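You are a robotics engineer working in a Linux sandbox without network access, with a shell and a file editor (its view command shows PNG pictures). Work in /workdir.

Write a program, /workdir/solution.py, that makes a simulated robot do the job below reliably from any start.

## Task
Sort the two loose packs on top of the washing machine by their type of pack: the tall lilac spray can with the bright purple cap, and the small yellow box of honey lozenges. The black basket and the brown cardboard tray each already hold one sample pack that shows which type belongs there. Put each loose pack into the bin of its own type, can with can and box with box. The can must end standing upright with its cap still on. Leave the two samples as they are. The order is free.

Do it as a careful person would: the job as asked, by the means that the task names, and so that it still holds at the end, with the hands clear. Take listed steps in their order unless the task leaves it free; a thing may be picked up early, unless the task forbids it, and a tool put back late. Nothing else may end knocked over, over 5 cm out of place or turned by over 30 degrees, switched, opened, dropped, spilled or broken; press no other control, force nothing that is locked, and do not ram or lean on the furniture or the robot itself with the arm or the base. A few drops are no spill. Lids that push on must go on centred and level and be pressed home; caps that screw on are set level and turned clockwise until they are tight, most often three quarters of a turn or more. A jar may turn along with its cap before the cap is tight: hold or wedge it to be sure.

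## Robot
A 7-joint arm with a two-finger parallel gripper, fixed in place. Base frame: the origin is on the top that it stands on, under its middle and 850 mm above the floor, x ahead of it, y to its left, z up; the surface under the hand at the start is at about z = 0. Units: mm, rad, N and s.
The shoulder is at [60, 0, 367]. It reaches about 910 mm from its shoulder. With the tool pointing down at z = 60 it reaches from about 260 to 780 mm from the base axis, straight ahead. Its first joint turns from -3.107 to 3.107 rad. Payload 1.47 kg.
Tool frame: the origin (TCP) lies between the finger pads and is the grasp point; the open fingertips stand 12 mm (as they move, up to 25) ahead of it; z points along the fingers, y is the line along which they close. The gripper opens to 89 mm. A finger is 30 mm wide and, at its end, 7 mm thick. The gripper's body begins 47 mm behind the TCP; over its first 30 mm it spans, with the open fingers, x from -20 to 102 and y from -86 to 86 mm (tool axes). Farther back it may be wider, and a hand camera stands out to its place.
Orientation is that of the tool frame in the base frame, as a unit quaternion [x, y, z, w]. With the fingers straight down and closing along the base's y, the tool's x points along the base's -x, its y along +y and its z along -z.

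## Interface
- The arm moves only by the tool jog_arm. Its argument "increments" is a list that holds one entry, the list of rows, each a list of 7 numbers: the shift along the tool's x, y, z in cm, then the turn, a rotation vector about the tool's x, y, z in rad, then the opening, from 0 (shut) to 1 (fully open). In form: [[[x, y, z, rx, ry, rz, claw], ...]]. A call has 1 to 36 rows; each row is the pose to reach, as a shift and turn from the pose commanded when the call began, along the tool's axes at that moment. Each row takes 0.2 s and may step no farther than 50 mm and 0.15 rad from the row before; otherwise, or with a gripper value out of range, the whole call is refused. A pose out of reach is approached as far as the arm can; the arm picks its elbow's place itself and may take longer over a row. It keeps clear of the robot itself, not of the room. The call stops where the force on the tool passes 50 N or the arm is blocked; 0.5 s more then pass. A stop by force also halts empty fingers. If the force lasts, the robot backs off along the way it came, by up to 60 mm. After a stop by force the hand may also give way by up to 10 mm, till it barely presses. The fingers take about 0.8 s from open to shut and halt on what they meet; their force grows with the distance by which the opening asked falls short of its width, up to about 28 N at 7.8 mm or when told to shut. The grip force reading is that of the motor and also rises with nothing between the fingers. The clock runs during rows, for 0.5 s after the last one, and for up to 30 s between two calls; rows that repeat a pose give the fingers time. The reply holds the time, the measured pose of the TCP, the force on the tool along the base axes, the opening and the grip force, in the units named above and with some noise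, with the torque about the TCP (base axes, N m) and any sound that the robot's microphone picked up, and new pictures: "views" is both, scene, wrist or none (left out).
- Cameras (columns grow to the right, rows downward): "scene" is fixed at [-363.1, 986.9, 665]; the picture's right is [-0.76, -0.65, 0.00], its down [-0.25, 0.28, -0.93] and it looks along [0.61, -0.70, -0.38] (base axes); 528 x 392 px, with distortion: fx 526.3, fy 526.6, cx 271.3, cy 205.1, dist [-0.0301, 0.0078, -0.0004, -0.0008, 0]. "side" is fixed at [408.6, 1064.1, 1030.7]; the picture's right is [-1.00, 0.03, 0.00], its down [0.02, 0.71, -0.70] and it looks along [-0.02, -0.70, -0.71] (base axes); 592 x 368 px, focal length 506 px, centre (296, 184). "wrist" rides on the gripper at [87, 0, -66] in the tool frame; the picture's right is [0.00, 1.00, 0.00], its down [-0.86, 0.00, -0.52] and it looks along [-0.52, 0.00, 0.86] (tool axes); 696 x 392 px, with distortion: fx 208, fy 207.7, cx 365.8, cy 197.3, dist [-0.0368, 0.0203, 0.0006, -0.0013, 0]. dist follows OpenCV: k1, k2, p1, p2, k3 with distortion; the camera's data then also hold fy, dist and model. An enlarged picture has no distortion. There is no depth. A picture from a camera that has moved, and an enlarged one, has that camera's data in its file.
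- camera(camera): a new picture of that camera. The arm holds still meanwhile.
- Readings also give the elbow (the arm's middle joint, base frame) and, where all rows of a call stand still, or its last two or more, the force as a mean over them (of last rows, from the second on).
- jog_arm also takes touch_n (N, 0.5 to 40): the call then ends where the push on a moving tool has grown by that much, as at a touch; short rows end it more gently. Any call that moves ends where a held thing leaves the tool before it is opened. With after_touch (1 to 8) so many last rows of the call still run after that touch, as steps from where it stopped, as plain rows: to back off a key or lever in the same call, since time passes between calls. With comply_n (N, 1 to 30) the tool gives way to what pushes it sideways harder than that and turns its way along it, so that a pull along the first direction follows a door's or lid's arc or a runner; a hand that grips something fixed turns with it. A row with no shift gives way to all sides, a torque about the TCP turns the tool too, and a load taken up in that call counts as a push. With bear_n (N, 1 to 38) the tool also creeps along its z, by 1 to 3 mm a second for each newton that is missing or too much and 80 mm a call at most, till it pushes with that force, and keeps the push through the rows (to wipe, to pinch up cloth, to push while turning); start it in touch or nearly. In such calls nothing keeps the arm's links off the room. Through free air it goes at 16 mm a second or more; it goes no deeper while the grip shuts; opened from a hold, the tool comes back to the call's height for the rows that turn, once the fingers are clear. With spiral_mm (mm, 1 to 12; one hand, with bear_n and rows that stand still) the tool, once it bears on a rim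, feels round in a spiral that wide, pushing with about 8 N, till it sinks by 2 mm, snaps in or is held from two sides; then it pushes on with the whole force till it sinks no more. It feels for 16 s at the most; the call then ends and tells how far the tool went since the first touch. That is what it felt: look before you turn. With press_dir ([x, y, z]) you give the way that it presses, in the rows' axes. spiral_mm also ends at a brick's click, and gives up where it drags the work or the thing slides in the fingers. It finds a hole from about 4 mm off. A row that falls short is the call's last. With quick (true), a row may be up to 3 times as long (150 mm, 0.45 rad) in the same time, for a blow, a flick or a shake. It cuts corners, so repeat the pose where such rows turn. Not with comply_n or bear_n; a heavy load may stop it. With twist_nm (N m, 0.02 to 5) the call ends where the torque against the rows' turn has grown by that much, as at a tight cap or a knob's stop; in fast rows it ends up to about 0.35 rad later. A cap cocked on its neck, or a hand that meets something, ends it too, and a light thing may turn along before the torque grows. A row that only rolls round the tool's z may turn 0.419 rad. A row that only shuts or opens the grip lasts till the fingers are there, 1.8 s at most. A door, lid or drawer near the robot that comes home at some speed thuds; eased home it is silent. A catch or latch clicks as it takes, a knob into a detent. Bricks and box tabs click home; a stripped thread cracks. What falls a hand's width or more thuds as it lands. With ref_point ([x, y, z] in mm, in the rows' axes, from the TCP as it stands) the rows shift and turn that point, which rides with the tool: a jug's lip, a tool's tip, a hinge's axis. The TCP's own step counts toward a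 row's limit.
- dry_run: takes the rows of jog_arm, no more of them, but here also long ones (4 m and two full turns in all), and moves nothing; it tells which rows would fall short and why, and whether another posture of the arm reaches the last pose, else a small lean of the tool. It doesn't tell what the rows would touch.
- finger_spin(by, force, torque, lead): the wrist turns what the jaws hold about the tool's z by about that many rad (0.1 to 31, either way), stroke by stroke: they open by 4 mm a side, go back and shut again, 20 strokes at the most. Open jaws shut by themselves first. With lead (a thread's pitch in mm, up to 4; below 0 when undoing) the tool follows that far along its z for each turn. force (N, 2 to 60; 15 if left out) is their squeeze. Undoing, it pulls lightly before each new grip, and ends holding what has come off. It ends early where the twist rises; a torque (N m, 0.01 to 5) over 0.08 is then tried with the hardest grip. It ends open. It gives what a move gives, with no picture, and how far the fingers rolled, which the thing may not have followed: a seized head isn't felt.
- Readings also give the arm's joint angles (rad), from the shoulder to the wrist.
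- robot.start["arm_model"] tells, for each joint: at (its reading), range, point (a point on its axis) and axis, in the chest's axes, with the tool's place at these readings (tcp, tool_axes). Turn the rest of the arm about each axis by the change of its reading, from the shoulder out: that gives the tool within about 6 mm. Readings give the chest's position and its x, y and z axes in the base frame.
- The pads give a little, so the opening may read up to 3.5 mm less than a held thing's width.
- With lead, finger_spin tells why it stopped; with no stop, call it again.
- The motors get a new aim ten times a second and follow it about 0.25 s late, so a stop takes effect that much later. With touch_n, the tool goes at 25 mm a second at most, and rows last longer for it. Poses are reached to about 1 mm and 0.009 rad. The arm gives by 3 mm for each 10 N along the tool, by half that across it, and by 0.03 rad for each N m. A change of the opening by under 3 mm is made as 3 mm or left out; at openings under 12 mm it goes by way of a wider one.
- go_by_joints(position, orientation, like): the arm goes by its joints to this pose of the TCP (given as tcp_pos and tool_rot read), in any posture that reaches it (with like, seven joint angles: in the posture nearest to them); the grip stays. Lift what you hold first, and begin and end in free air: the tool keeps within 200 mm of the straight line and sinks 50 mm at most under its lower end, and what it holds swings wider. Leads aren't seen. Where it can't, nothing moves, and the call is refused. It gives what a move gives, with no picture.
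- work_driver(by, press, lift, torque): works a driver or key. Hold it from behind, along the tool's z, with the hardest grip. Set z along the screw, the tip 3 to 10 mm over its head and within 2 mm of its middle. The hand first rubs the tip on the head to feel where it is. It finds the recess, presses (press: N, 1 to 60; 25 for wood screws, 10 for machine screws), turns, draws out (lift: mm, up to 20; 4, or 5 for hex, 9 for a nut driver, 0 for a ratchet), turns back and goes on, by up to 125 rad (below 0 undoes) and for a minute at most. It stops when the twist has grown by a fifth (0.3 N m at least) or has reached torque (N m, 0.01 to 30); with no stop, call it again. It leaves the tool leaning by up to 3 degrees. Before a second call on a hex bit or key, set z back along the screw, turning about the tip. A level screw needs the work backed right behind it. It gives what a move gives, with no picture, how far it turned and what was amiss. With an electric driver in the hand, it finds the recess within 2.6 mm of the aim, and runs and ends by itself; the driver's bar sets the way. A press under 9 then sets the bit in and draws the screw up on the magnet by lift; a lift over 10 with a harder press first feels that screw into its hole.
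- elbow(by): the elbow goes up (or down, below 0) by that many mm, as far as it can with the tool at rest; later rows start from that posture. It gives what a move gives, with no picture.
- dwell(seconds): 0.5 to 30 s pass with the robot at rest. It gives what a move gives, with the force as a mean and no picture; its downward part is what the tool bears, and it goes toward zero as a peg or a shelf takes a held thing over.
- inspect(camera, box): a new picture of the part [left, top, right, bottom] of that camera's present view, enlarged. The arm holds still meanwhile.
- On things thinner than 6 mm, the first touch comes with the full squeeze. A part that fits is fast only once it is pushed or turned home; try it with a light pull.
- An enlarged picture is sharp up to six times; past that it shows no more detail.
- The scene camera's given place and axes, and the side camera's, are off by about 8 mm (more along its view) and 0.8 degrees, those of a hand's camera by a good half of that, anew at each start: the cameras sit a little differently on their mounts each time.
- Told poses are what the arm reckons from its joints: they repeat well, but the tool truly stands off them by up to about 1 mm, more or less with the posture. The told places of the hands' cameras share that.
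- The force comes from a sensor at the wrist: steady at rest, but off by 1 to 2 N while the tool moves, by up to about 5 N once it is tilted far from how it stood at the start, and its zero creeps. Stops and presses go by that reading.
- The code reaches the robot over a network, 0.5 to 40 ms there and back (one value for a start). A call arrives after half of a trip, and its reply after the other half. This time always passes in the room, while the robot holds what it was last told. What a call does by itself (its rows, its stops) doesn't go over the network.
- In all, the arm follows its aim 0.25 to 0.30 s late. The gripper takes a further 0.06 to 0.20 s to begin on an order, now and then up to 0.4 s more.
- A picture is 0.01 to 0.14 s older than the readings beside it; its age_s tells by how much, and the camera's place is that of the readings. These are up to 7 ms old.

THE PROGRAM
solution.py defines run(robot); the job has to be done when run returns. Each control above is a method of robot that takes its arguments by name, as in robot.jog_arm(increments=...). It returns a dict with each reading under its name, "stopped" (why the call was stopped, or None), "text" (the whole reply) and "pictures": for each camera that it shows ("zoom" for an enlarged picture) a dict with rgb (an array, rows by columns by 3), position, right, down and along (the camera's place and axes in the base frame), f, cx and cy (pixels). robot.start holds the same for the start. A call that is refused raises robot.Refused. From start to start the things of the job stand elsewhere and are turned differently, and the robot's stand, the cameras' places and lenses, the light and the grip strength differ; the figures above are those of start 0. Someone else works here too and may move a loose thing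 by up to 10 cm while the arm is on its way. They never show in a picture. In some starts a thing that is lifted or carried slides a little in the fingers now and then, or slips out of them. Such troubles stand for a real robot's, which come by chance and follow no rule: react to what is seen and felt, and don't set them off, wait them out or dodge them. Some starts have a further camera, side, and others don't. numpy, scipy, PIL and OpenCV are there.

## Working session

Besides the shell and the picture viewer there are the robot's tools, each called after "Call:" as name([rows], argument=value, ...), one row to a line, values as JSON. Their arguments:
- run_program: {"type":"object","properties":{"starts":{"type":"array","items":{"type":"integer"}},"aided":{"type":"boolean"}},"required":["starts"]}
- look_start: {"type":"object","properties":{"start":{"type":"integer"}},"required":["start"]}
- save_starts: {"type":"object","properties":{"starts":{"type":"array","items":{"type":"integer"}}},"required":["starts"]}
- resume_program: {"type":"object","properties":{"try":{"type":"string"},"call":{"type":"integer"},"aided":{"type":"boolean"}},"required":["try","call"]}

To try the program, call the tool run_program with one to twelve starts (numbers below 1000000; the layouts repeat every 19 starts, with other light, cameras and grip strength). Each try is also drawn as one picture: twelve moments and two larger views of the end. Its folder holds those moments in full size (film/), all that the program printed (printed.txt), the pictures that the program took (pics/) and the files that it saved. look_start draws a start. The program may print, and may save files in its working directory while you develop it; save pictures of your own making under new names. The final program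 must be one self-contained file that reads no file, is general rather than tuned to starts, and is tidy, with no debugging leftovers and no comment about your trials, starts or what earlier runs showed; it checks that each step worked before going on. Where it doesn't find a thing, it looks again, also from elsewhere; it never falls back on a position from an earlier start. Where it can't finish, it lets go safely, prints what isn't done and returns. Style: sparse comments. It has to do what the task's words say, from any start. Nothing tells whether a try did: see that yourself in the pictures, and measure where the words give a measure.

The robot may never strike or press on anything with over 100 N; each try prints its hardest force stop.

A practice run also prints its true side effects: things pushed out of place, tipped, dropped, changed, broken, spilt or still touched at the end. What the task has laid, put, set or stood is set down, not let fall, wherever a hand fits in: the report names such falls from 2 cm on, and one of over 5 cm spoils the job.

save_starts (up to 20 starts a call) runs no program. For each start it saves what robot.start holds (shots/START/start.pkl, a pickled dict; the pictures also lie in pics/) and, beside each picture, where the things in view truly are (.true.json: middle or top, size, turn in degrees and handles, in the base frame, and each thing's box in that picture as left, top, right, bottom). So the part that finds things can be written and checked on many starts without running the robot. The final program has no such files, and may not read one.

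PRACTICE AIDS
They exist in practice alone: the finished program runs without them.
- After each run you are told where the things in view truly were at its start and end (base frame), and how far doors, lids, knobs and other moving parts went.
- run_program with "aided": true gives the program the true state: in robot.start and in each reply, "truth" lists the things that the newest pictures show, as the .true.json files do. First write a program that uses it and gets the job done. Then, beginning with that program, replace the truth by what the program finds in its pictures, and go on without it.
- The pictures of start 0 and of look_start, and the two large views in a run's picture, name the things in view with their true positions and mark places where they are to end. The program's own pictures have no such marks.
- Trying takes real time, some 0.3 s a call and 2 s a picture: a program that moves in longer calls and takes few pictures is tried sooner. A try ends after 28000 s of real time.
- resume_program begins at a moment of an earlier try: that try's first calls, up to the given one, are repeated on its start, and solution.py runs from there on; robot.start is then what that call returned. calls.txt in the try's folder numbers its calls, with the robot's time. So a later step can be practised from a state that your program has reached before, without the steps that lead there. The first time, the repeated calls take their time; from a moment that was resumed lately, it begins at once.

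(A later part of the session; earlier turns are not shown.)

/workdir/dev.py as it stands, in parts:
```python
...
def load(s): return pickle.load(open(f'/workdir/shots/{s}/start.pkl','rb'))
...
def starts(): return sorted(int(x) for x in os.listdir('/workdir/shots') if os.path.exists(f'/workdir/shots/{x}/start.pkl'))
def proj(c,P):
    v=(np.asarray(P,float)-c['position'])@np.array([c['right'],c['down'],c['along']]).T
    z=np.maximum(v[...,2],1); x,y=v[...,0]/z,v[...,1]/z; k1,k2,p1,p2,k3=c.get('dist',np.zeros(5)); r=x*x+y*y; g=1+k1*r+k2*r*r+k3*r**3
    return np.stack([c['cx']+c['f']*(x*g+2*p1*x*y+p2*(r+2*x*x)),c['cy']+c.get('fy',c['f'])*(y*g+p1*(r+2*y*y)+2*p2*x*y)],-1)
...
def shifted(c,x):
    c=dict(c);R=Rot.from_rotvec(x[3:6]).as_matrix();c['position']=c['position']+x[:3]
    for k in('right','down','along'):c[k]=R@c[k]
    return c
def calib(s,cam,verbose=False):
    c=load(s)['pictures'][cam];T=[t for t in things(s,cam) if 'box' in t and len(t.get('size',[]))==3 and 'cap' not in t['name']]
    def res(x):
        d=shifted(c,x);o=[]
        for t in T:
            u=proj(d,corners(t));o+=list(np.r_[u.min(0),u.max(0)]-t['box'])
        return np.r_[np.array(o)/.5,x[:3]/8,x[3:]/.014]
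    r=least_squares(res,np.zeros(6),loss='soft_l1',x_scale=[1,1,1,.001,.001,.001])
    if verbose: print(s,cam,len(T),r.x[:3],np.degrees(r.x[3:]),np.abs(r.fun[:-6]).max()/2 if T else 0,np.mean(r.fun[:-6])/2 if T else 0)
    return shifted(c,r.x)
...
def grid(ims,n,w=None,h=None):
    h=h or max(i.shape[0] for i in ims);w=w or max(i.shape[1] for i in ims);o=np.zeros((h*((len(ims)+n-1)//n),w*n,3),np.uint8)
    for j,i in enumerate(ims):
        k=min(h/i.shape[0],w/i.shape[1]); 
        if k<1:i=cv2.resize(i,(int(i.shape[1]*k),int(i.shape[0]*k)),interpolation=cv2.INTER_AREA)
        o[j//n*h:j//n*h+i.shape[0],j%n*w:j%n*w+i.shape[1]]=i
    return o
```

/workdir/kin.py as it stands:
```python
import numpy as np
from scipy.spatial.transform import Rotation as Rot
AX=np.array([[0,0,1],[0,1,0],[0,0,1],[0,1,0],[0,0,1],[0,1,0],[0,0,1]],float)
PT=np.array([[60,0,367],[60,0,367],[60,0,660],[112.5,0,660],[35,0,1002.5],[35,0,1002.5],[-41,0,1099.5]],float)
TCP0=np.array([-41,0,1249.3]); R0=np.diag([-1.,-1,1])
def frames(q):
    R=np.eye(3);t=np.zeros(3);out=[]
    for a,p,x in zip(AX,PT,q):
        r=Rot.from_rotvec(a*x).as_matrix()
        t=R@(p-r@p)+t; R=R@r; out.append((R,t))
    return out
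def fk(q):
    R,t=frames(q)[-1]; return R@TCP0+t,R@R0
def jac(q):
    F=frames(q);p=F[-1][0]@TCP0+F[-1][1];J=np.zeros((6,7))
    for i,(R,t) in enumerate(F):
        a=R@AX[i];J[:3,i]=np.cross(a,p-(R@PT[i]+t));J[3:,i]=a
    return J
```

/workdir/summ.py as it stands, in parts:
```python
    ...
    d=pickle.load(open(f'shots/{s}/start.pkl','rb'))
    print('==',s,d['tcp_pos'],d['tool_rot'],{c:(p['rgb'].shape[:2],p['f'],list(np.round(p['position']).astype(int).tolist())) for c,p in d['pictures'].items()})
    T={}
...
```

View /workdir/m2.png

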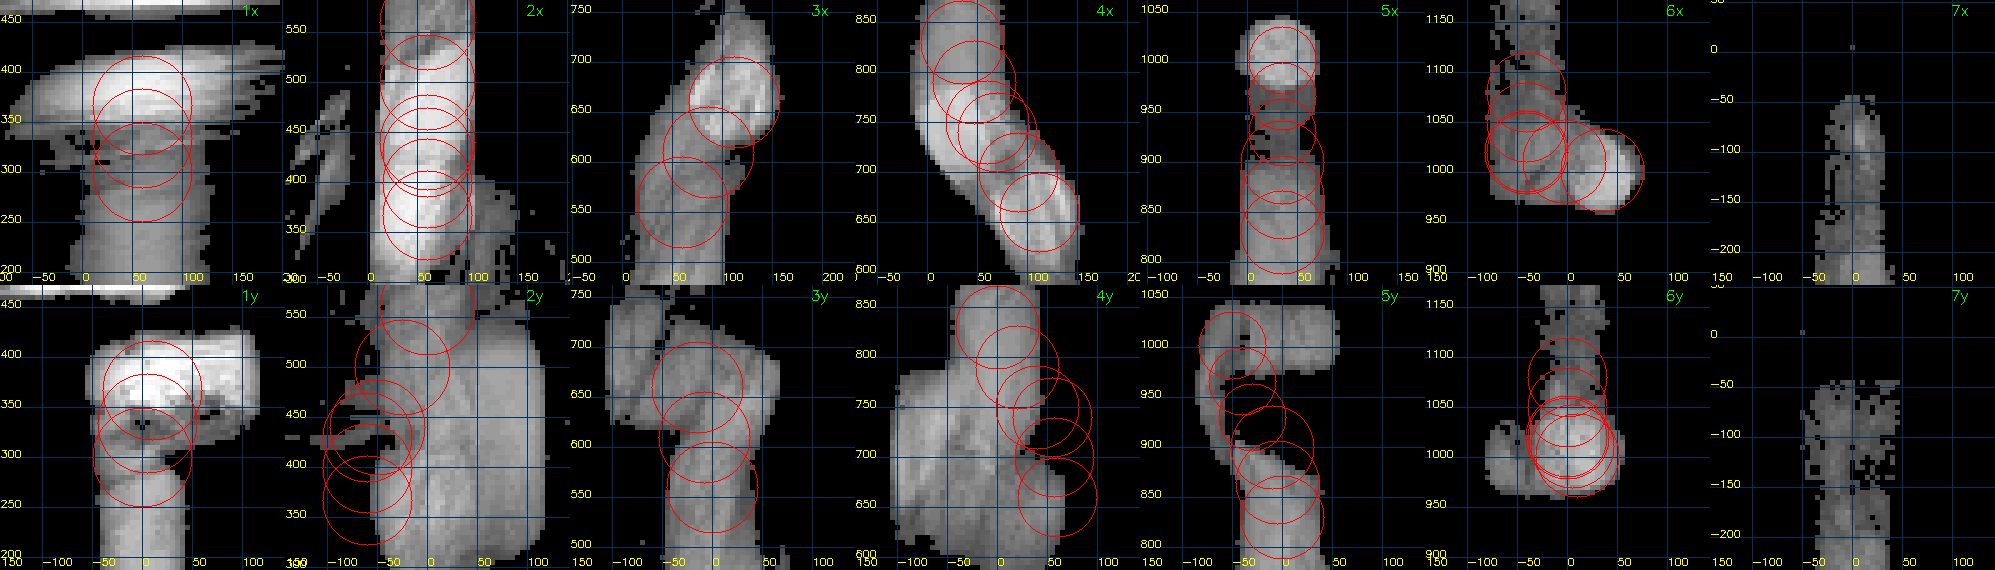

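```bash
cd /workdir; cat > ov3.py <<'E'
from dev import *
L=pickle.load(open('runs/003_start1/log.pkl','rb'));ims=[]
x=np.r_[-3.02,10.381,5.648,np.radians([0.839,0.381,0.866])]
for tag,r in L:
    if tag=='move':last=r
    if tag in('ascene','bscene','cscene','dscene'):
        c=shifted(r['pictures']['zoom'],x);p=np.array(last['tcp_pos']);R=Rot.from_quat(last['tool_rot']).as_matrix()
        h=np.arange(-130,130,.5);z=np.arange(-200,50,.5);H,Z=np.meshgrid(h,z);P=np.zeros(H.shape+(3,));P[...,0 if tag[0]=='a' else 1]=H;P[...,2]=Z
        u=proj(c,P@R.T+p).astype(np.float32);im=cv2.remap((255*(c['rgb'][:,:,::-1]/255)**.7).astype(np.uint8),u[...,0],u[...,1],cv2.INTER_CUBIC)
        for k in range(-200,130,20):
            for j in range(-200,60,20): cv2.circle(im,((k+130)*2,(j+200)*2),1,(0,0,255),-1)
            cv2.putText(im,str(k),((k+130)*2-10,495),0,.35,(0,255,255));cv2.putText(im,str(k),(0,(k+200)*2+4),0,.35,(0,255,255))
        ims.append(im)
cv2.imwrite('m2.png',grid(ims,4))
E
python3 ov3.py
```

```text
(no output)
```

View /workdir/m2.png

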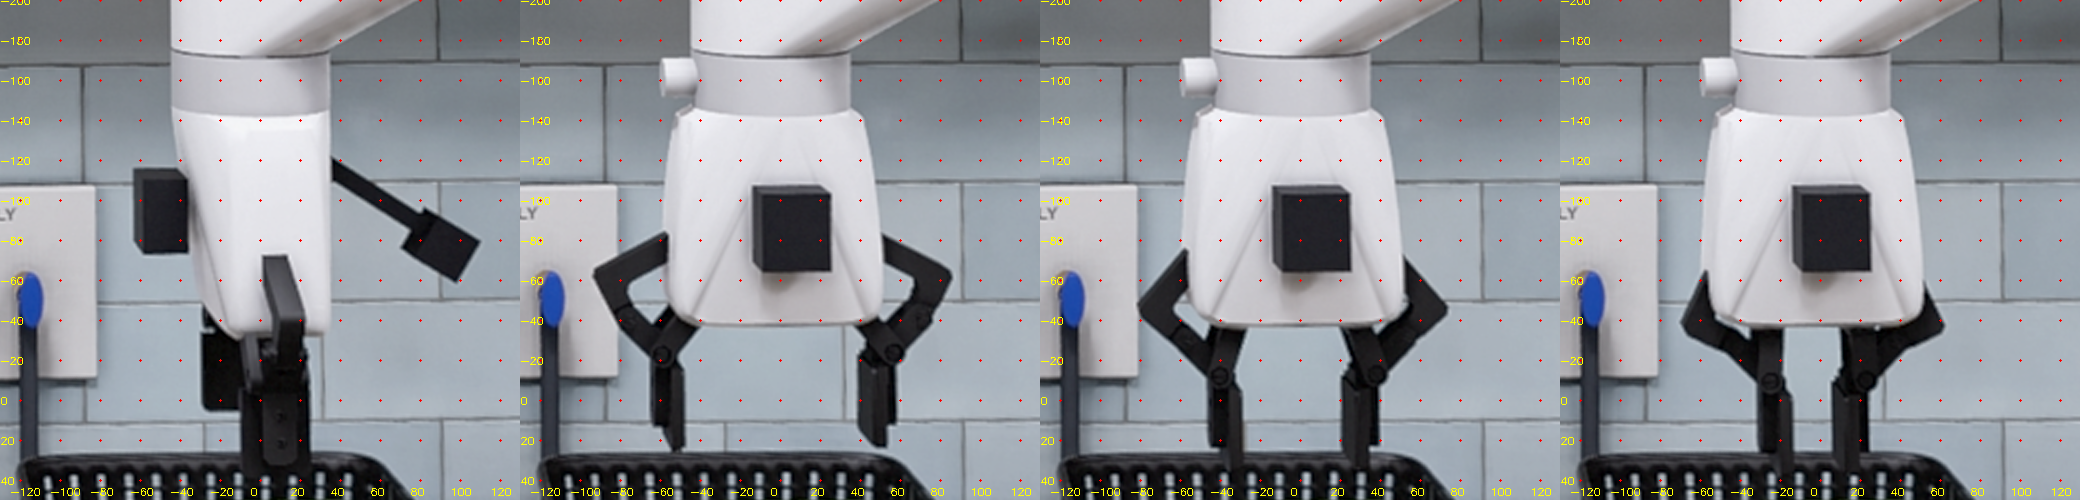

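```bash
mkdir -p /workdir/src; cd /workdir; cat > src/a_arm.py <<'E'
"""Sort the loose spray can and lozenge box into the bins that hold their samples.

Lengths are in mm. A pose is a 4 x 3 array whose rows are its x, y, z axes and its origin.
"""
import itertools
from dataclasses import dataclass, field, replace

import cv2
import numpy as np
from scipy.ndimage import map_coordinates
from scipy.optimize import least_squares
from scipy.spatial.transform import Rotation

# ---------------------------------------------------------------- poses and kinematics

UP = np.array([0.0, 0.0, 1.0])
JOINT_OFFSETS = [(60, 367), (0, 0), (0, 293), (52.5, 0), (-77.5, 342.5), (0, 0), (-76, 97)]
FLANGE_TO_TCP = 149.8
JOINT_LOW = np.array([-3.054, -2.024, -3.054, -0.052, -3.054, -1.658, -3.054])
JOINT_HIGH = np.array([3.054, 2.059, 3.054, 3.159, 3.054, 3.106, 3.054])
FULL_OPENING = 88.8


def unit(v):
    return v / np.maximum(np.linalg.norm(v, axis=-1, keepdims=True), 1e-9)


def wrap(angle, period=2 * np.pi):
    return (angle + period / 2) % period - period / 2


def heading(angle):
    return np.stack([np.cos(angle), np.sin(angle), np.zeros_like(angle)], -1)


def make_pose(x, z, origin):
    x, z, origin = np.broadcast_arrays(x, z, origin)
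    return np.stack([x, np.cross(z, x), z, origin], -2).astype(float)


def level_pose(x, y, yaw, z=0.0):
    return make_pose(heading(np.asarray(yaw, float)), UP, np.stack(np.broadcast_arrays(x, y, z), -1))


def to_world(points, pose):
    return points @ pose[..., :3, :] + pose[..., 3:, :]


def to_local(points, pose):
    return (points - pose[..., 3:, :]) @ np.swapaxes(pose[..., :3, :], -1, -2)


def compose(inner, outer):
    pose = inner @ outer[..., :3, :]
    pose[..., 3, :] += outer[..., 3, :]
    return pose


def invert(pose):
    axes = np.swapaxes(pose[..., :3, :], -1, -2)
    return np.concatenate([axes, -pose[..., 3:, :] @ axes], -2)


def shifted(pose, by):
    pose = pose.copy()
    pose[..., 3, :] += by
    return pose


def turn_between(a, b):
    return Rotation.from_matrix(np.swapaxes(b[..., :3, :], -1, -2) @ a[..., :3, :]).as_rotvec()


def moved(pose, shift, turn):
    axes = pose[..., :3, :] @ np.swapaxes(Rotation.from_rotvec(turn).as_matrix(), -1, -2)
    return np.concatenate([axes, (pose[..., 3, :] + shift)[..., None, :]], -2)


def link_poses(q):
    """Poses of the seven links for each row of joint angles; the last one is the tool's."""
    poses = np.empty((len(q), 7, 4, 3))
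    cos, sin = np.cos(q), np.sin(q)
    x, y, z = np.eye(3)
    origin = np.zeros(3)
    for j, (dx, dz) in enumerate(JOINT_OFFSETS):
        origin = origin + dx * x + dz * z
        c, s = cos[:, j, None], sin[:, j, None]
        if j % 2:
            x, z = c * x - s * z, s * x + c * z
        else:
            x, y = c * x + s * y, c * y - s * x
        for row, value in enumerate((x, y, z, origin)):
            poses[:, j, row] = value
    poses[:, 6, :2] *= -1
    poses[:, 6, 3] += FLANGE_TO_TCP * z
    return poses


def jacobian(links):
    axes = links[:, range(7), [2, 1, 2, 1, 2, 1, 2]]
    levers = (links[:, 6:, 3] - links[:, :, 3]) / 300
    return np.concatenate([np.cross(axes, levers), axes], -1)


def joint_step(links, twist):
    """The smallest joint motion that gives this tool motion, which is how the arm follows rows."""
    jac = jacobian(links)
    gram = np.swapaxes(jac, 1, 2) @ jac + 1e-5 * np.eye(6)
    return (jac @ np.linalg.solve(gram, twist[..., None]))[..., 0]


def pose_error(tool, target):
    turn = 0.5 * np.cross(tool[:, :3], target[:, :3]).sum(1)
    return np.concatenate([(target[:, 3] - tool[:, 3]) / 300, turn], -1)


def swivel_direction(links):
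    """The joint motion that leaves the tool at rest, with a sign that is continuous along it."""
    jac = jacobian(links)
    return unit(np.stack([(-1) ** j * np.linalg.det(np.delete(jac, j, 1)) for j in range(7)], -1))


# ---------------------------------------------------------------- shapes for clearance


def chain(radius, *points, gap=None):
    balls = [(*points[0], radius)]
    for a, b in zip(points, points[1:]):
        count = int(np.ceil(np.linalg.norm(np.subtract(b, a)) / (gap or 1.1 * radius)))
        balls += [(*p, radius) for p in np.linspace(a, b, count + 1)[1:]]
    return balls


ARM_BALLS = [np.array(balls, float) for balls in (
    chain(50, (0, 0, 0)),
    chain(49, (0, 70, 0), (0, 70, 105), (0, 40, 135), (0, 0, 160)),
    chain(47, (0, 0, -90), (10, 0, -45), (52, 15, 0)),
    chain(46, (0, -65, 0), (-80, -62, 80), (-78, 0, 115), (-78, 0, 165)),
    chain(40, (0, -5, -135), (0, -45, -85), (0, -52, 0)),
    chain(46, (0, 8, 0), (-77, 0, -5), (-76, 0, 40)))]


def hand_balls(opening):
    tip = np.interp(opening, (24, 53, 89), (25, 22, 12))
    knuckle = np.interp(opening, (0, 24, 53, 89), (53, 64, 76, 86))
    knuckle_z = np.interp(opening, (24, 53, 89), (-45, -53, -68))
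    balls = [(0, 0, -165, 42), (0, -48, -165, 15), (-42, 0, -96, 27), (92, 0, -76, 22), (58, 0, -103, 13)]
    for side in (-1, 1):
        pad = side * (opening / 2 + 5)
        balls += [(0, 16 * side, -122, 39), (0, 27 * side, -88, 33), (0, 37 * side, -64, 21),
                  (0, 12 * side, -64, 21), (0, side * (knuckle - 8), knuckle_z, 10),
                  (0, side * (knuckle + opening / 2) / 2, (knuckle_z + tip - 38) / 2, 13),
                  (0, pad + 5 * side, tip - 38, 14), (0, pad, tip - 20, 13),
                  (-9, pad, tip - 6, 7.5), (9, pad, tip - 6, 7.5)]
    return np.array(balls, float)


def solid(pose, half, z_range, corner=0.0, taper=0.0, wall=0.0, margin=0.0):
    """An upright prism with rounded corners; hollow if it has a wall thickness."""
    return (*pose[3, :2], *pose[0, :2], half[0] - corner, half[1] - corner, corner,
            *z_range, taper, wall / 2, margin)


def solid_gaps(points, radii, solids):
    """Smallest gap between each set of balls and each solid."""
    x, y, z = np.ascontiguousarray(np.moveaxis(points, -1, 0), np.float32)
    radii = np.asarray(radii, np.float32)
    gaps = np.empty((len(points), len(solids)), np.float32)
    for k, values in enumerate(solids):
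        cx, cy, cos, sin, hx, hy, corner, low, high, taper, wall, margin = map(float, values)
        u = np.abs((x - cx) * cos + (y - cy) * sin) - hx
        v = np.abs((y - cy) * cos - (x - cx) * sin) - hy
        side = box_distance(u, v) - corner
        if taper:
            side += taper * np.maximum(high - z, 0)
        if wall:
            side = np.abs(side + wall) - wall
        gaps[:, k] = (box_distance(side, np.maximum(z - high, low - z)) - radii).min(1) - margin
    return gaps


def box_distance(u, v):
    a, b = np.maximum(u, 0), np.maximum(v, 0)
    return np.sqrt(a * a + b * b) + np.minimum(np.maximum(u, v), 0)


def ball_gaps(a, radii_a, b, radii_b):
    square = (a * a).sum(-1)[:, :, None] + (b * b).sum(-1)[:, None] - 2 * a @ np.swapaxes(b, 1, 2)
    return (np.sqrt(np.maximum(square, 0)) - radii_a[:, None] - radii_b).min((1, 2))


PLATE = solid(level_pose(0, 32, 0), (141, 170), (0, 100))
MAST = solid(level_pose(-105, 160, 0), (33, 33), (0, 2000), 33)
COLUMN = solid(level_pose(60, 0, 0), (52, 52), (0, 370), 52)
E
cat > exp1.py <<'E'

def selfgaps(links,op=88.8):
    B=ARM_BALLS+[hand_balls(op)];P=[to_world(b[:,:3],links[:,j]) for j,b in enumerate(B)];r=[b[:,3] for b in B]
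    c=lambda a,b:(np.concatenate(P[a:b],1),np.concatenate(r[a:b]))
    return np.column_stack([solid_gaps(*c(1,7),[MAST]),solid_gaps(*c(3,7),[PLATE,COLUMN]),ball_gaps(*c(0,2),*c(4,7)),ball_gaps(*c(2,3),*c(5,7)),ball_gaps(*c(3,5),P[6][:,2:],r[6][2:])]),c(1,7)
def sim(q,T,n=8):
    L=link_poses(q);A=L[:,6];w=turn_between(A,T);d=T[:,3]-A[:,3];out=[]
    for k in range(1,n+1):
        t=moved(A,d*k/n,w*k/n)
        for _ in range(2):
            q=q+joint_step(L,pose_error(L[:,6],t));L=link_poses(q)
        out.append((q,L,np.abs(pose_error(L[:,6],t)).max(1)))
    return out
def run(robot):
    import pickle
    rng=np.random.default_rng(3);LOG=[]
    room=[solid(level_pose(300,-700,0),(2000,490),(-900,2000)),solid(level_pose(520,-130,0),(330,320),(-900,250)),solid(level_pose(0,-130,0),(2000,320),(-900,100))]
    r=robot.start;goal=None
    for it in range(420):
        q=np.array([r['joint angles']]);A=link_poses(q)[:,6]
        if it%10==9:
            L=link_poses(q);s=rng.choice([-1,1]);x=q
            for k in range(6):
                x=x+s*.06*swivel_direction(link_poses(x));x=x+joint_step(link_poses(x),pose_error(link_poses(x)[:,6],A))
            g,c=selfgaps(link_poses(x))
            if solid_gaps(*c,room).min()>60 and g.min()>15 and np.minimum(x-JOINT_LOW,JOINT_HIGH-x).min()>.1:
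                try:
                    if it%20==9: r=robot.elbow(by=float(link_poses(x)[0,3,3,2]-L[0,3,3,2]));kind='elbow'
                    else: r=robot.go_by_joints(position=r['tcp_pos'],orientation=r['tool_rot'],like=x[0].tolist());kind='gbj'
                    LOG.append((kind,q[0],x[0],np.array(r['joint angles']),r['stopped'],r['text']))
                except robot.Refused as e: print(it,e)
                continue
        if it%12==0:
            goal=rng.uniform([-100,-50,150],[550,550,480]);zz=unit(rng.normal(size=3)+[0,0,-1]);goalR=make_pose(unit(np.cross(zz,rng.normal(size=3))),zz,goal)[None]
        N=60;w=turn_between(A,goalR)[0]
        d=unit(unit(goal-A[0,3])+rng.normal(size=(N,3))*.7)*70;w=unit(unit(w)+rng.normal(size=(N,3))*.7)*.3
        T=moved(A.repeat(N,0),d,w);S=sim(q.repeat(N,0),T);ok=np.ones(N,bool)
        g0,c0=selfgaps(link_poses(q));m0=solid_gaps(*c0,room).min()
        for x,L,e in S:
            g,c=selfgaps(L);ok&=(solid_gaps(*c,room).min(1)>min(60,m0-2))&(g.min(1)>min(0,g0.min()-1))&(e<.003)&(x>JOINT_LOW).all(1)&(x<JOINT_HIGH).all(1)&(np.abs(x-q).max(1)<.9)
        if not ok.any(): continue
        i=np.flatnonzero(ok)[0];n=4
        rows=[[*(A[0,:3]@d[i]*k/n/10),*(A[0,:3]@w[i]*k/n),1.0] for k in range(1,n+1)]
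        r=robot.jog_arm(increments=[[list(map(float,x)) for x in rows]],views='none')
        LOG.append(('jog',q[0],S[-1][0][i],np.array(r['joint angles']),r['stopped'],r['text']))
    pickle.dump(LOG,open('log.pkl','wb'))
E
cat src/a_arm.py exp1.py > solution.py; python3 - <<'E'
import sys; sys.path.insert(0,'/workdir')
from solution import *
import dev
for s in dev.starts()[:14]:
    d=dev.load(s);L=link_poses(np.array([d['joint angles']]));print(s,np.round(L[0,6,3]-d['tcp_pos'],1),np.round(selfgaps(L)[0][0]),d['joint angles'])
E
```

```text
0 [0.3 0.1 0.5] [ 78. 253. 250. 173. 259.  67.] [0.766, -0.161, 0.108, 2.321, 0.021, 0.979, -2.279]
1 [-0.2 -0.  -0.2] [ 94. 358. 229. 147. 260.  75.] [-1.63, -0.883, 1.176, 2.206, 0.806, 1.433, 2.361]
3 [ 0.3 -0.1  0.3] [ 78. 213.  96. 104. 219.  68.] [0.782, -0.812, -0.663, 2.827, -0.534, 1.072, -2.578]
4 [-0.  -0.1  0.7] [145. 339. 246. 199. 259.  69.] [-1.578, -0.023, -0.002, 2.091, 0.0, 1.072, 1.562]
5 [-0.7 -0.1 -0.6] [ 78. 274. 238. 204. 259.  68.] [1.29, 0.185, 0.11, 2.042, -0.026, 0.916, -1.728]
6 [ 0.2 -0.4 -0.4] [ 79. 221. 182. 130. 238.  67.] [0.983, -0.387, -0.449, 2.656, -0.222, 0.848, -2.428]
7 [-0.2  0.4  0.3] [ 77. 303. 241. 211. 259.  67.] [0.923, 0.126, 0.103, 1.977, -0.014, 1.038, -2.11]
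8 [ 0.  -0.2 -0.1] [  4. 192.  94.  72. 216.  73.] [-0.374, -0.653, 0.466, 2.892, 0.361, 0.883, 2.913]
9 [ 0.1 -0.   0.6] [ 16. 189. 161. 120. 233.  73.] [-1.075, -0.627, 0.098, 2.719, 0.066, 1.047, 2.114]
10 [-0.1 -0.2 -0.1] [ 19. 264. 133.  83. 245.  75.] [-1.196, -0.937, 0.901, 2.625, 0.716, 1.3, 2.358]
11 [-0.1  0.1 -0.3] [ 82. 183. 222. 151. 256.  67.] [1.079, -0.258, 0.117, 2.494, 0.037, 0.904, -1.972]
12 [-0.4  0.1 -0.3] [ 78. 247.  95.  97. 230.  68.] [0.724, -0.867, -0.557, 2.73, -0.442, 1.23, -2.646]
13 [ 0.3 -0.1 -0.3] [ 88. 285. 243. 171. 259.  70.] [-1.44, -0.312, 0.089, 2.332, 0.03, 1.122, 1.773]
14 [-0.   0.  -0.3] [ 79. 181. 202. 138. 246.  67.] [0.967, -0.422, 0.112, 2.594, 0.056, 0.969, -2.103]
```

Call:
run_program(starts=[1])

```text
start 1: the program ran to its end; ended at 565 s after 398 calls; force stops 0; side effects: none; picture: runs/006_start1/film.png
truly, at the start (base frame, mm): lozenge box middle [266.0, 70.0, 35.0], turned 179.0 degrees; black basket top [360.0, -111.0, 3.0], turned 180.0 degrees; air freshener can middle [550.0, 95.0, 106.0], turned -137.0 degrees; bulb tray top [660.0, -91.0, 3.0], turned 180.0 degrees; air freshener can cap middle [550.0, 95.0, 220.0], turned -137.0 degrees; toiletry basket middle [360.0, -111.0, 59.0], turned 180.0 degrees; face mask box middle [310.0, -136.0, 49.0], turned 180.0 degrees; disinfectant can cap middle [760.0, -91.0, 179.0], turned 180.0 degrees; wool wash bottle middle [467.0, -284.0, 623.0], turned -179.0 degrees; stain powder tub middle [354.0, -302.0, 586.0], turned 179.0 degrees; bulb tray middle [660.0, -91.0, 18.0], turned 180.0 degrees; disinfectant can middle [760.0, -91.0, 87.0], turned 180.0 degrees; washer cold valve middle [450.0, -404.0, 170.0], turned to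 90.0 degrees (shut 0.0, open 90.0); fabric softener bottle middle [582.0, -287.0, 653.0], turned -178.0 degrees; washer hot valve middle [590.0, -404.0, 170.0], turned to 90.0 degrees (shut 0.0, open 90.0); stain powder tub cap middle [354.0, -302.0, 637.0], turned 179.0 degrees
truly, at the end (base frame, mm): lozenge box middle [266.0, 70.0, 35.0], turned 179.0 degrees; black basket top [360.0, -111.0, 3.0], turned 180.0 degrees; air freshener can middle [550.0, 95.0, 106.0], turned -137.0 degrees; bulb tray top [660.0, -91.0, 3.0], turned 180.0 degrees; air freshener can cap middle [550.0, 95.0, 220.0], turned -137.0 degrees; wool wash bottle middle [467.0, -284.0, 623.0], turned -179.0 degrees; stain powder tub middle [354.0, -302.0, 586.0], turned 179.0 degrees; stain powder tub cap middle [354.0, -302.0, 637.0], turned 179.0 degrees; fabric softener bottle middle [582.0, -287.0, 653.0], turned -178.0 degrees; stain powder tub middle [230.0, -304.0, 586.0], turned -178.0 degrees; wool wash bottle middle [465.0, -361.0, 623.0], turned -179.0 degrees; stain powder tub cap middle [230.0, -304.0, 637.0], turned -178.0 degrees; stain stick middle [133.0, -270.0, 580.0], turned 172.0 degrees; stain stick cap middle [133.0, -270.0, 620.0], turned 172.0 degrees; fabric softener bottle middle [725.0, -284.0, 653.0], turned 178.0 degrees; stain stick middle [134.0, -316.0, 580.0], turned 175.0 degrees
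truly, parts that move: washer cold valve turns from 0 (shut) to 90 (open) degrees: 90 at the start, 90 to 90 on the way, 90 at the end; washer hot valve turns from 0 (shut) to 90 (open) degrees: 90 at the start, 90 to 90 on the way, 90 at the end; washing machine start button slides from 0 (shut) to 2 (open) mm: -0 at the start, -0 to -0 on the way, -0 at the end; tumble dryer water tank slides from 0 (shut) to 200 (open) mm: 0 at the start, 0 to 0 on the way, 0 at the end; washing machine power button slides from 0 (shut) to 2 (open) mm: -0 at the start, -0 to -0 on the way, -0 at the end; tumble dryer program dial turns from 0 (shut) to 315 (open) degrees: 0 at the start, 0 to 0 on the way, 0 at the end; washing machine program dial turns from 0 (shut) to 315 (open) degrees: 0 at the start, 0 to 0 on the way, 0 at the end; washing machine soap drawer slides from 0 (shut) to 200 (open) mm: 0 at the start, 0 to 0 on the way, 0 at the end
```

```bash
cd /workdir; cat > an1.py <<'E'
import sys; sys.path.insert(0,'runs/006_start1')
from solution import *
import pickle
np.set_printoptions(suppress=True,precision=2,linewidth=170)
LOG=pickle.load(open('runs/006_start1/log.pkl','rb'));D=[]
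for kind,q,x,y,st,txt in LOG:
    dev=np.abs(x-y).max();g=selfgaps(link_poses(np.array([q,x])))[0].min(0);lim=np.minimum(x-JOINT_LOW,JOINT_HIGH-x)
    err=np.linalg.norm(np.diff(link_poses(np.array([x,y]))[:,6,3],axis=0))
    if kind=='jog':D.append([dev,*g,lim.min(),q[3]])
    if dev>.04 or st: print(kind,'dev %.2f err %.0f'%(dev,err),g.round(),'lim %.2f j%d'%(lim.min(),lim.argmin()+1),'q',x,st or '',txt.split('\n')[0] if not txt.startswith('time') else '')
D=np.array(D);print(len(D),np.percentile(D[:,0],[50,75,90]))
ok=D[D[:,0]<.02]
for k in range(1,9): print(k,np.sort(ok[:,k])[:12])
print([(k,round(float(np.abs(x-y).max()),3)) for k,q,x,y,st,t in LOG if k!='jog'])
E
python3 an1.py | cut -c1-190 | tail -70
```

```text
jog dev 0.44 err 66 [ 12. 215. 174. 147. 160.  29.] lim 0.50 j1 q [-2.55 -1.09 -1.37  2.55 -1.75  2.53 -0.21]  
jog dev 0.06 err 1 [ 11. 101. 108. 124. 239.  72.] lim 0.74 j1 q [-2.32 -0.08 -1.91  2.34 -0.17  1.73  2.06]  
gbj dev 0.25 err 1 [ 58.  71. 106. 151. 257.  73.] lim 0.67 j4 q [-2.29  0.02 -2.3   2.49  0.03  1.46  2.13]  
jog dev 0.17 err 1 [191. 165. 221. 220. 258.  67.] lim 0.10 j1 q [-2.95 -0.45 -2.1   1.84 -0.48  1.78  0.8 ]  
jog dev 0.07 err 1 [181. 226. 222. 225. 258.  67.] lim 0.24 j1 q [-2.82 -0.51 -2.24  1.82 -0.51  1.56  0.56]  
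jog dev 0.21 err 1 [ 87. 223. 223. 179. 258.  68.] lim 0.04 j1 q [-3.02  0.19 -2.2   2.27 -0.    1.17  0.1 ]  
jog dev 0.12 err 1 [122. 172. 234. 166. 258.  68.] lim 0.14 j1 q [-2.92 -0.2  -2.37  2.17 -0.38  1.    0.1 ]  
jog dev 0.08 err 2 [161. 405. 222. 198. 124.  50.] lim 0.05 j3 q [-2.93 -0.56 -3.    1.08 -0.11  2.53  1.3 ]  
elbow dev 0.05 err 1 [ 45. 290. 137. 100. 216.  68.] lim 0.16 j1 q [-2.89  0.95 -2.89  2.86 -0.38  0.83  1.63]  
jog dev 0.10 err 2 [171. 429. 218. 233. 257.  69.] lim 0.26 j3 q [-2.49 -0.65 -2.79  1.27 -1.33  1.74 -0.05]  
jog dev 0.11 err 1 [193. 129. 215. 194. 258.  71.] lim 0.08 j1 q [-2.98 -0.43 -2.06  2.14 -0.36  1.51  0.09]  
jog dev 0.22 err 1 [182. 130. 228. 193. 258.  71.] lim 0.11 j1 q [-2.95 -0.36 -2.11  2.12 -0.02  1.44  0.06]  
jog dev 0.08 err 1 [ 99. 163. 153. 166. 256.  71.] lim 0.17 j1 q [-2.88  0.16 -2.37  2.33  0.5   1.79 -0.12]  
jog dev 0.06 err 33 [ 29. 197.   1.   3. 170.  70.] lim 0.29 j1 q [-2.77  1.06 -2.56  2.75  0.5   2.12  0.15]  
jog dev 0.05 err 1 [ 21. 200.  27.  29. 181.  69.] lim 0.21 j1 q [-2.85  1.06 -2.53  2.74  0.86  2.01  0.31]  
jog dev 0.12 err 1 [ 11. 287.  69.  57.  82.  46.] lim 0.05 j3 q [-2.99  1.34 -3.01  2.51  0.72  2.6   0.82]  
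jog dev 0.11 err 0 [ 11. 333.  85.  69.  98.  51.] lim 0.03 j1 q [-3.02  1.12 -2.94  2.51  0.8   2.43  1.05]  
jog dev 0.13 err 1 [ 34. 206. 112.  91. 218.  67.] lim 0.02 j1 q [-3.03  0.92 -2.6   2.8   1.31  1.77  1.34]  
jog dev 0.08 err 2 [ 58. 206. 110.  90. 227.  68.] lim 0.03 j1 q [-3.03  0.51 -2.68  2.46  0.88  1.76  1.38]  
jog dev 0.06 err 1 [ 80. 235. 171. 159. 249.  70.] lim 0.06 j1 q [-3.    0.38 -2.67  2.41  0.8   1.63  1.86]  
jog dev 0.08 err 1 [ 11. 255. 103.  81. 217.  72.] lim 0.25 j1 q [-2.81  0.95 -2.55  2.9   0.78  0.14  2.79]  
jog dev 0.22 err 1 [  4. 244.  42.  35. 201.  73.] lim 0.04 j7 q [-2.74  0.93 -2.07  3.02  1.06 -0.34  3.02]  
jog dev 0.35 err 1 [  2. 243.  48.  44. 190.  75.] lim 0.15 j1 q [-2.9   0.83 -2.28  2.81  1.32 -0.11  2.69]  
jog dev 0.16 err 1 [104. 268. 195. 163. 192.  71.] lim 0.28 j3 q [-2.16 -0.03 -2.78  2.04  2.53 -0.92  1.91]  
jog dev 0.10 err 1 [123. 219. 238. 182. 209.  69.] lim 0.33 j3 q [-2.21 -0.17 -2.73  2.21  2.19 -0.37  1.86]  
elbow dev 0.23 err 0 [157. 205. 219. 214. 226.  68.] lim 0.33 j3 q [-2.26 -0.58 -2.72  1.87  2.38 -0.35  1.23]  
jog dev 0.12 err 1 [192. 311. 208. 249. 149.  42.] lim 0.02 j6 q [-2.6  -1.06 -2.12  0.88  2.94 -1.63  1.91]  
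jog dev 0.21 err 1 [216. 304. 207. 248. 149.  40.] lim 0.09 j5 q [-2.62 -1.17 -1.91  0.83  2.97 -1.49  1.97]  
jog dev 0.13 err 1 [ 38. 146. 183. 154. 190.  74.] lim 0.26 j1 q [-2.8   0.04 -1.71  2.3   2.4  -0.92  2.5 ]  
elbow dev 0.26 err 0 [ 38. 195. 192. 171. 193.  76.] lim 0.54 j7 q [-2.41  0.02 -2.08  2.31  2.38 -0.93  2.52]  
jog dev 0.07 err 1 [128. 270. 228. 205. 176.  45.] lim 0.04 j6 q [-2.29 -0.38 -2.11  1.84  2.42 -1.62  2.9 ]  
jog dev 0.08 err 1 [121. 215. 199. 193. 180.  47.] lim 0.10 j6 q [-2.27 -0.48 -2.16  1.91  2.54 -1.56  2.78]  
gbj dev 0.05 err 1 [130. 388. 236. 250. 183.  73.] lim 0.30 j5 q [-2.39 -0.16 -2.57  1.48  2.75 -1.18  2.42]  
jog dev 0.09 err 1 [143. 369. 230. 229. 202.  73.] lim 0.04 j7 q [-2.22 -0.34 -2.76  1.63  2.5  -0.7   3.01]  
jog dev 0.18 err 69 [  7. 297. 152. 153. 158.  42.] lim 0.02 j6 q [-2.32 -0.05 -1.93  1.93  2.87 -1.63  2.75]  
jog dev 0.10 err 1 [ 85. 339. 223. 227. 181.  58.] lim 0.15 j5 q [-2.6  -0.46 -1.55  1.47  2.91 -1.35  2.39]  
jog dev 0.13 err 1 [118. 349. 215. 238. 183.  66.] lim 0.26 j5 q [-2.75 -0.8  -1.41  1.66  2.79 -1.1   2.25]  
jog dev 0.04 err 1 [108. 166. 189. 155. 256.  73.] lim 0.12 j7 q [-2.61 -1.03 -1.94  2.3   1.29  0.2   2.93]  
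jog dev 0.04 err 1 [143. 150. 209. 168. 261.  73.] lim 0.42 j1 q [-2.63 -0.83 -1.99  2.33  2.06  0.11  2.29]  
jog dev 0.06 err 2 [139. 150. 206. 166. 210.  75.] lim 0.28 j1 q [-2.77 -1.26 -1.54  2.2   2.01 -0.68  2.45]  
gbj dev 0.04 err 0 [108. 144. 207. 181. 192.  76.] lim 0.32 j1 q [-2.73 -1.33 -1.42  2.22  2.1  -1.01  2.64]  
jog dev 0.04 err 1 [105. 180. 190. 181. 180.  50.] lim 0.10 j6 q [-2.67 -1.26 -1.41  1.91  2.58 -1.56  2.63]  
jog dev 0.13 err 1 [ 74. 152. 101. 103. 145.  42.] lim 0.03 j6 q [-2.9  -1.15 -1.4   2.25  2.44 -1.63  2.48]  
jog dev 0.19 err 1 [ 98. 164.  99. 101. 158.  44.] lim 0.13 j6 q [-2.85 -0.71 -1.57  2.25  2.63 -1.53  2.87]  
jog dev 0.19 err 1 [116. 164. 102. 113. 177.  56.] lim 0.11 j1 q [-2.94 -0.34 -1.62  2.09  2.7  -1.49  2.72]  
jog dev 0.19 err 1 [ 46. 238. 118. 119. 149.  46.] lim 0.07 j6 q [-2.91  0.1  -1.74  2.05  2.89 -1.59  2.22]  
jog dev 0.19 err 1 [168. 369. 217. 244. 167.  47.] lim 0.07 j6 q [-2.78 -0.67 -2.78  0.98  2.94 -1.58  2.26]  
elbow dev 0.26 err 1 [205. 440. 218. 269. 183.  72.] lim 0.15 j1 q [-2.91 -0.59 -2.9   1.06  2.86 -1.2   2.26]  
jog dev 0.10 err 0 [ 75. 255.  33.  26. 142.  46.] lim 0.08 j1 q [-2.97  0.39 -2.57  2.58  2.66 -1.46  2.53]  
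jog dev 0.15 err 35 [ 86. 255.   7.   2. 113.  42.] lim 0.02 j6 q [-2.9   0.25 -2.52  2.49  2.88 -1.64  2.86]  
jog dev 0.14 err 24 [ 63. 243.   8.   9. 132.  61.] lim 0.11 j7 q [-2.87  0.64 -2.58  2.62  2.79 -1.43  2.94]  
jog dev 0.08 err 2 [ 54. 235.  95.  98. 160.  60.] lim 0.21 j1 q [-2.84  0.18 -2.3   2.17  2.8  -1.44  2.52]  
elbow dev 0.26 err 1 [112. 229. 174. 177. 183.  68.] lim 0.38 j6 q [-2.33 -0.07 -2.46  2.12  2.52 -1.28  2.57]  
jog dev 0.05 err 2 [108. 291. 203. 196. 171.  44.] lim 0.05 j6 q [-2.42 -0.38 -2.22  1.82  2.2  -1.61  2.2 ]  
jog dev 0.07 err 2 [193. 324. 208. 259. 184.  54.] lim 0.11 j6 q [-2.57 -0.89 -2.34  1.29  1.84 -1.55  0.94]  
gbj dev 0.04 err 2 [181. 323. 211. 259. 184.  56.] lim 0.25 j6 q [-2.4  -0.8  -2.66  1.28  2.05 -1.41  0.87]  
jog dev 0.12 err 1 [156. 278. 211. 201. 182.  57.] lim 0.17 j1 q [-2.89 -0.14 -2.33  2.05  2.42 -1.31 -0.28]  
elbow dev 0.20 err 1 [ 97. 292. 120. 107. 174.  73.] lim 0.13 j3 q [-2.44  0.51 -2.92  2.61  2.26 -1.08 -0.17]  
jog dev 0.06 err 1 [ 53. 262.  56.  50. 174.  67.] lim 0.15 j1 q [-2.9   0.64 -2.4   2.94  1.49 -0.62  0.92]  
jog dev 0.06 err 1 [ 63. 262.  58.  52. 175.  67.] lim 0.13 j1 q [-2.93  0.33 -2.68  2.51  1.89 -0.65  0.27]  
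385 [0.01 0.02 0.08]
1 [ 1.59  2.27  3.85  4.31  4.99  7.42  7.94  9.22 10.08 10.14 10.73 10.94]
2 [ 54.97  69.73  70.16  70.86  71.07  97.47  99.16  99.52  99.87 106.79 111.17 114.58]
3 [15.35 23.26 28.35 37.38 48.76 48.87 50.58 56.34 59.19 61.05 62.7  62.89]
4 [13.2  14.53 23.82 26.73 30.43 33.09 33.6  34.43 40.97 48.07 48.61 49.29]
5 [ 55.93  56.06  57.87  60.67  63.07  75.77  77.23  96.88  99.77 103.21 103.84 116.9 ]
6 [ 2.19  3.27  3.39  4.96 14.25 15.11 15.44 16.48 16.98 18.57 18.73 19.95]
7 [0.   0.   0.   0.   0.   0.   0.   0.   0.   0.   0.01 0.01]
8 [0.76 0.8  0.84 0.88 0.92 0.93 1.03 1.06 1.07 1.08 1.08 1.08]
[('gbj', 0.255), ('elbow', 0.046), ('elbow', 0.034), ('elbow', 0.231), ('elbow', 0.256), ('gbj', 0.053), ('elbow', 0.006), ('gbj', 0.041), ('gbj', 0.003), ('elbow', 0.26), ('elbow', 0.261), 
```

```bash
cd /workdir; cat > an2.py <<'E'
import sys; sys.path.insert(0,'runs/006_start1')
from solution import *
import pickle
from scipy.optimize import minimize
np.set_printoptions(suppress=True,precision=2,linewidth=170)
LOG=pickle.load(open('runs/006_start1/log.pkl','rb'))
for kind,q,x,y,st,txt in LOG:
    if kind!='jog':
        z=link_poses(np.array([q,x,y]))[:,3,3,2];print(kind,'want %.2f dev %.2f'%(np.abs(x-q).max(),np.abs(x-y).max()),(z[1:]-z[0]).round(),np.minimum(x-JOINT_LOW,JOINT_HIGH-x).min().round(2),end=' | ')
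J=[(q,x,y) for k,q,x,y,s,t in LOG if k=='jog'];Q,X,Y=map(np.array,zip(*J))
g=np.minimum(selfgaps(link_poses(Q))[0],selfgaps(link_poses(X))[0]);dev=np.abs(X-Y).max(1)
lim=np.minimum(np.minimum(X-JOINT_LOW,JOINT_HIGH-X),np.minimum(Q-JOINT_LOW,JOINT_HIGH-Q)).min(1)
free=g[:,:4].min(1)>30
print()
for a,b in zip([0,.1,.2,.3,.4,.5,.6],[.1,.2,.3,.4,.5,.6,3]):
    m=free&(lim>=a)&(lim<b);print('lim',a,m.sum(),np.percentile(dev[m],[50,90,100]))
for k in (0,2,3,5):
  for a,b in zip([-50,10,20,30,45],[10,20,30,45,60]):
    m=(lim>.45)&(g[:,k]>=a)&(g[:,k]<b)
    if m.any():print('gap',k,a,m.sum(),np.percentile(dev[m],[50,90,100]))
Q,X,Y=Q[free],X[free],Y[free];T=link_poses(Y)[:,6]
def simm(model,p,n=8):
    q=Q.copy();L=link_poses(q);A=L[:,6];w=turn_between(A,T);d=T[:,3]-A[:,3]
    for k in range(1,n+1):
        t=moved(A,d*k/n,w*k/n);dist=np.minimum(q-JOINT_LOW,JOINT_HIGH-q);s=np.where(q-JOINT_LOW<JOINT_HIGH-q,-1,1)
        dq=joint_step(L,pose_error(L[:,6],t));nn=swivel_direction(L)
        if model=='A': dq+=nn*(nn*(-s*p[0]*np.maximum(0,p[1]-dist)**p[2])).sum(1,keepdims=True)
        else:
            W=1+p[0]*np.maximum(0,p[1]/np.maximum(dist,.01)-1)**p[2]*((dq*s>0) if model=='B' else 1)
            dq-=nn*((nn*W*dq).sum(1)/(nn*W*nn).sum(1))[:,None]
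        q=q+dq;L=link_poses(q);q=q+joint_step(L,pose_error(L[:,6],t));L=link_poses(q)
    return np.abs(q-Y).max(1)
for m,p in(('A',[.2,.4,1]),('B',[3,.4,1]),('C',[3,.4,1])):
    o=minimize(lambda p:simm(m,np.abs(p)).mean(),p,method='Nelder-Mead',options={'maxfev':200});print(m,o.x,o.fun,np.percentile(simm(m,np.abs(o.x)),[50,90,97,100]))
print(np.percentile(simm('A',[0,0,1]),[50,90,97,100]))
E
python3 an2.py
```

```text
gbj want 0.25 dev 0.25 [0. 0.] 0.67 | elbow want 0.21 dev 0.05 [13. 10.] 0.16 | elbow want 0.24 dev 0.03 [-20. -17.] 0.21 | elbow want 0.23 dev 0.23 [2. 0.] 0.33 | elbow want 0.26 dev 0.26 [ 0. -0.] 0.54 | gbj want 0.27 dev 0.05 [1. 1.] 0.3 | elbow want 0.21 dev 0.01 [-31. -30.] 0.37 | gbj want 0.19 dev 0.04 [-47. -37.] 0.32 | gbj want 0.26 dev 0.00 [5. 5.] 0.16 | elbow want 0.26 dev 0.26 [2. 0.] 0.15 | elbow want 0.26 dev 0.26 [0. 0.] 0.38 | gbj want 0.25 dev 0.04 [11.  9.] 0.25 | elbow want 0.25 dev 0.20 [5. 1.] 0.13 | 
lim 0 170 [0.01 0.05 1.23]
lim 0.1 70 [0.01 0.08 0.22]
lim 0.2 43 [0.01 0.09 0.16]
lim 0.3 24 [0.01 0.02 0.1 ]
lim 0.4 5 [0.01 0.01 0.01]
lim 0.5 2 [0.01 0.01 0.01]
lim 0.6 1 [0.01 0.01 0.01]
gap 0 10 5 [0.01 0.04 0.06]
gap 0 20 2 [0.01 0.01 0.01]
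gap 0 30 1 [0. 0. 0.]
gap 0 45 1 [0.01 0.01 0.01]
gap 3 10 1 [0. 0. 0.]
gap 3 30 1 [0.01 0.01 0.01]
gap 5 45 3 [0.01 0.01 0.01]
A [ 0.36 -0.13  3.3 ] 0.024440480089887064 [0.01 0.07 0.16 1.23]
B [0.98 0.01 0.3 ] 0.024439739397071635 [0.01 0.07 0.16 1.23]
C [-0.03  0.47  0.37] 0.02421627704996142 [0.01 0.07 0.16 1.23]
[0.01 0.07 0.16 1.23]
```

```bash
cd /workdir; cat > an3.py <<'E'
import sys; sys.path.insert(0,'runs/006_start1')
from solution import *
import pickle
np.set_printoptions(suppress=True,precision=2,linewidth=170)
LOG=pickle.load(open('runs/006_start1/log.pkl','rb'))
J=[(q,x,y) for k,q,x,y,s,t in LOG if k=='jog'];Q,X,Y=map(np.array,zip(*J))
g=np.minimum(selfgaps(link_poses(Q))[0],selfgaps(link_poses(X))[0]);dev=np.abs(X-Y).max(1)
free=g[:,:4].min(1)>30
dist=lambda q:np.minimum(q-JOINT_LOW,JOINT_HIGH-q)
dq,dx,dy=dist(Q),dist(X),dist(Y)
for j in range(7):
    print('joint',j+1)
    others=np.delete(np.minimum(dq,dx),j,1).min(1)
    for i in np.flatnonzero(free&(np.minimum(dq,dx)[:,j]<.45)&((others>.25)|(np.delete(dx-dq,j,1).min(1)>0)))[:16]:
        print('  %.2f>%.2f>%.2f(%.2f)'%(dq[i,j],dx[i,j],dy[i,j],dev[i]),end='')
    print()
E
python3 an3.py
```

```text
joint 1
  0.51>0.45>0.45(0.01)  0.45>0.43>0.43(0.00)  0.43>0.38>0.38(0.01)  0.38>0.40>0.40(0.00)  0.40>0.54>0.53(0.01)  0.84>0.39>0.39(0.01)  0.39>0.38>0.38(0.02)  0.51>0.39>0.40(0.00)  0.40>0.40>0.41(0.01)  0.41>0.43>0.44(0.01)  0.44>0.60>0.60(0.01)  0.60>0.38>0.36(0.02)  0.36>0.30>0.31(0.01)  0.31>0.10>0.23(0.17)  0.23>0.24>0.29(0.07)  0.29>0.04>0.25(0.21)
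joint 2
  0.56>0.41>0.41(0.01)  0.41>0.44>0.44(0.01)
joint 3
  0.48>0.43>0.43(0.00)  0.27>0.14>0.13(0.00)  0.27>0.26>0.36(0.10)  0.36>0.49>0.49(0.00)  0.33>0.41>0.41(0.01)  0.44>0.38>0.38(0.00)  0.38>0.41>0.41(0.01)  0.55>0.24>0.22(0.01)  0.22>0.28>0.44(0.16)  0.44>0.39>0.39(0.00)  0.39>0.33>0.42(0.10)  0.42>0.73>0.73(0.01)  0.37>0.32>0.31(0.01)
joint 4

joint 5
  0.53>0.39>0.39(0.00)  0.39>0.87>0.91(0.10)  0.32>0.38>0.38(0.01)  0.25>0.27>0.27(0.01)  0.25>0.26>0.38(0.13)  0.23>0.56>0.56(0.00)
joint 6
  0.53>0.35>0.35(0.01)  0.35>0.21>0.21(0.01)  0.21>0.22>0.22(0.02)  0.22>0.24>0.24(0.01)  0.24>0.24>0.24(0.02)  0.24>0.08>0.33(1.23)  0.33>0.29>0.29(0.01)  0.29>0.33>0.33(0.00)  0.33>0.28>0.28(0.01)  0.28>0.33>0.33(0.00)  0.33>0.31>0.31(0.01)  0.31>0.14>0.26(0.18)  0.26>0.29>0.32(0.06)  0.32>0.28>0.32(0.05)  0.32>0.38>0.39(0.02)  0.39>0.27>0.38(0.12)
joint 7
  0.43>0.58>0.58(0.01)  0.58>0.33>0.33(0.01)  0.33>0.05>0.05(0.01)  0.05>0.14>0.15(0.00)  0.15>0.10>0.10(0.00)  0.74>0.24>0.25(0.01)  0.25>0.55>0.56(0.13)  0.36>0.20>0.20(0.01)  0.27>0.15>0.15(0.01)  0.17>0.10>0.09(0.02)  0.06>0.07>0.05(0.03)  0.15>0.77>0.72(0.04)  0.45>0.42>0.42(0.01)
```

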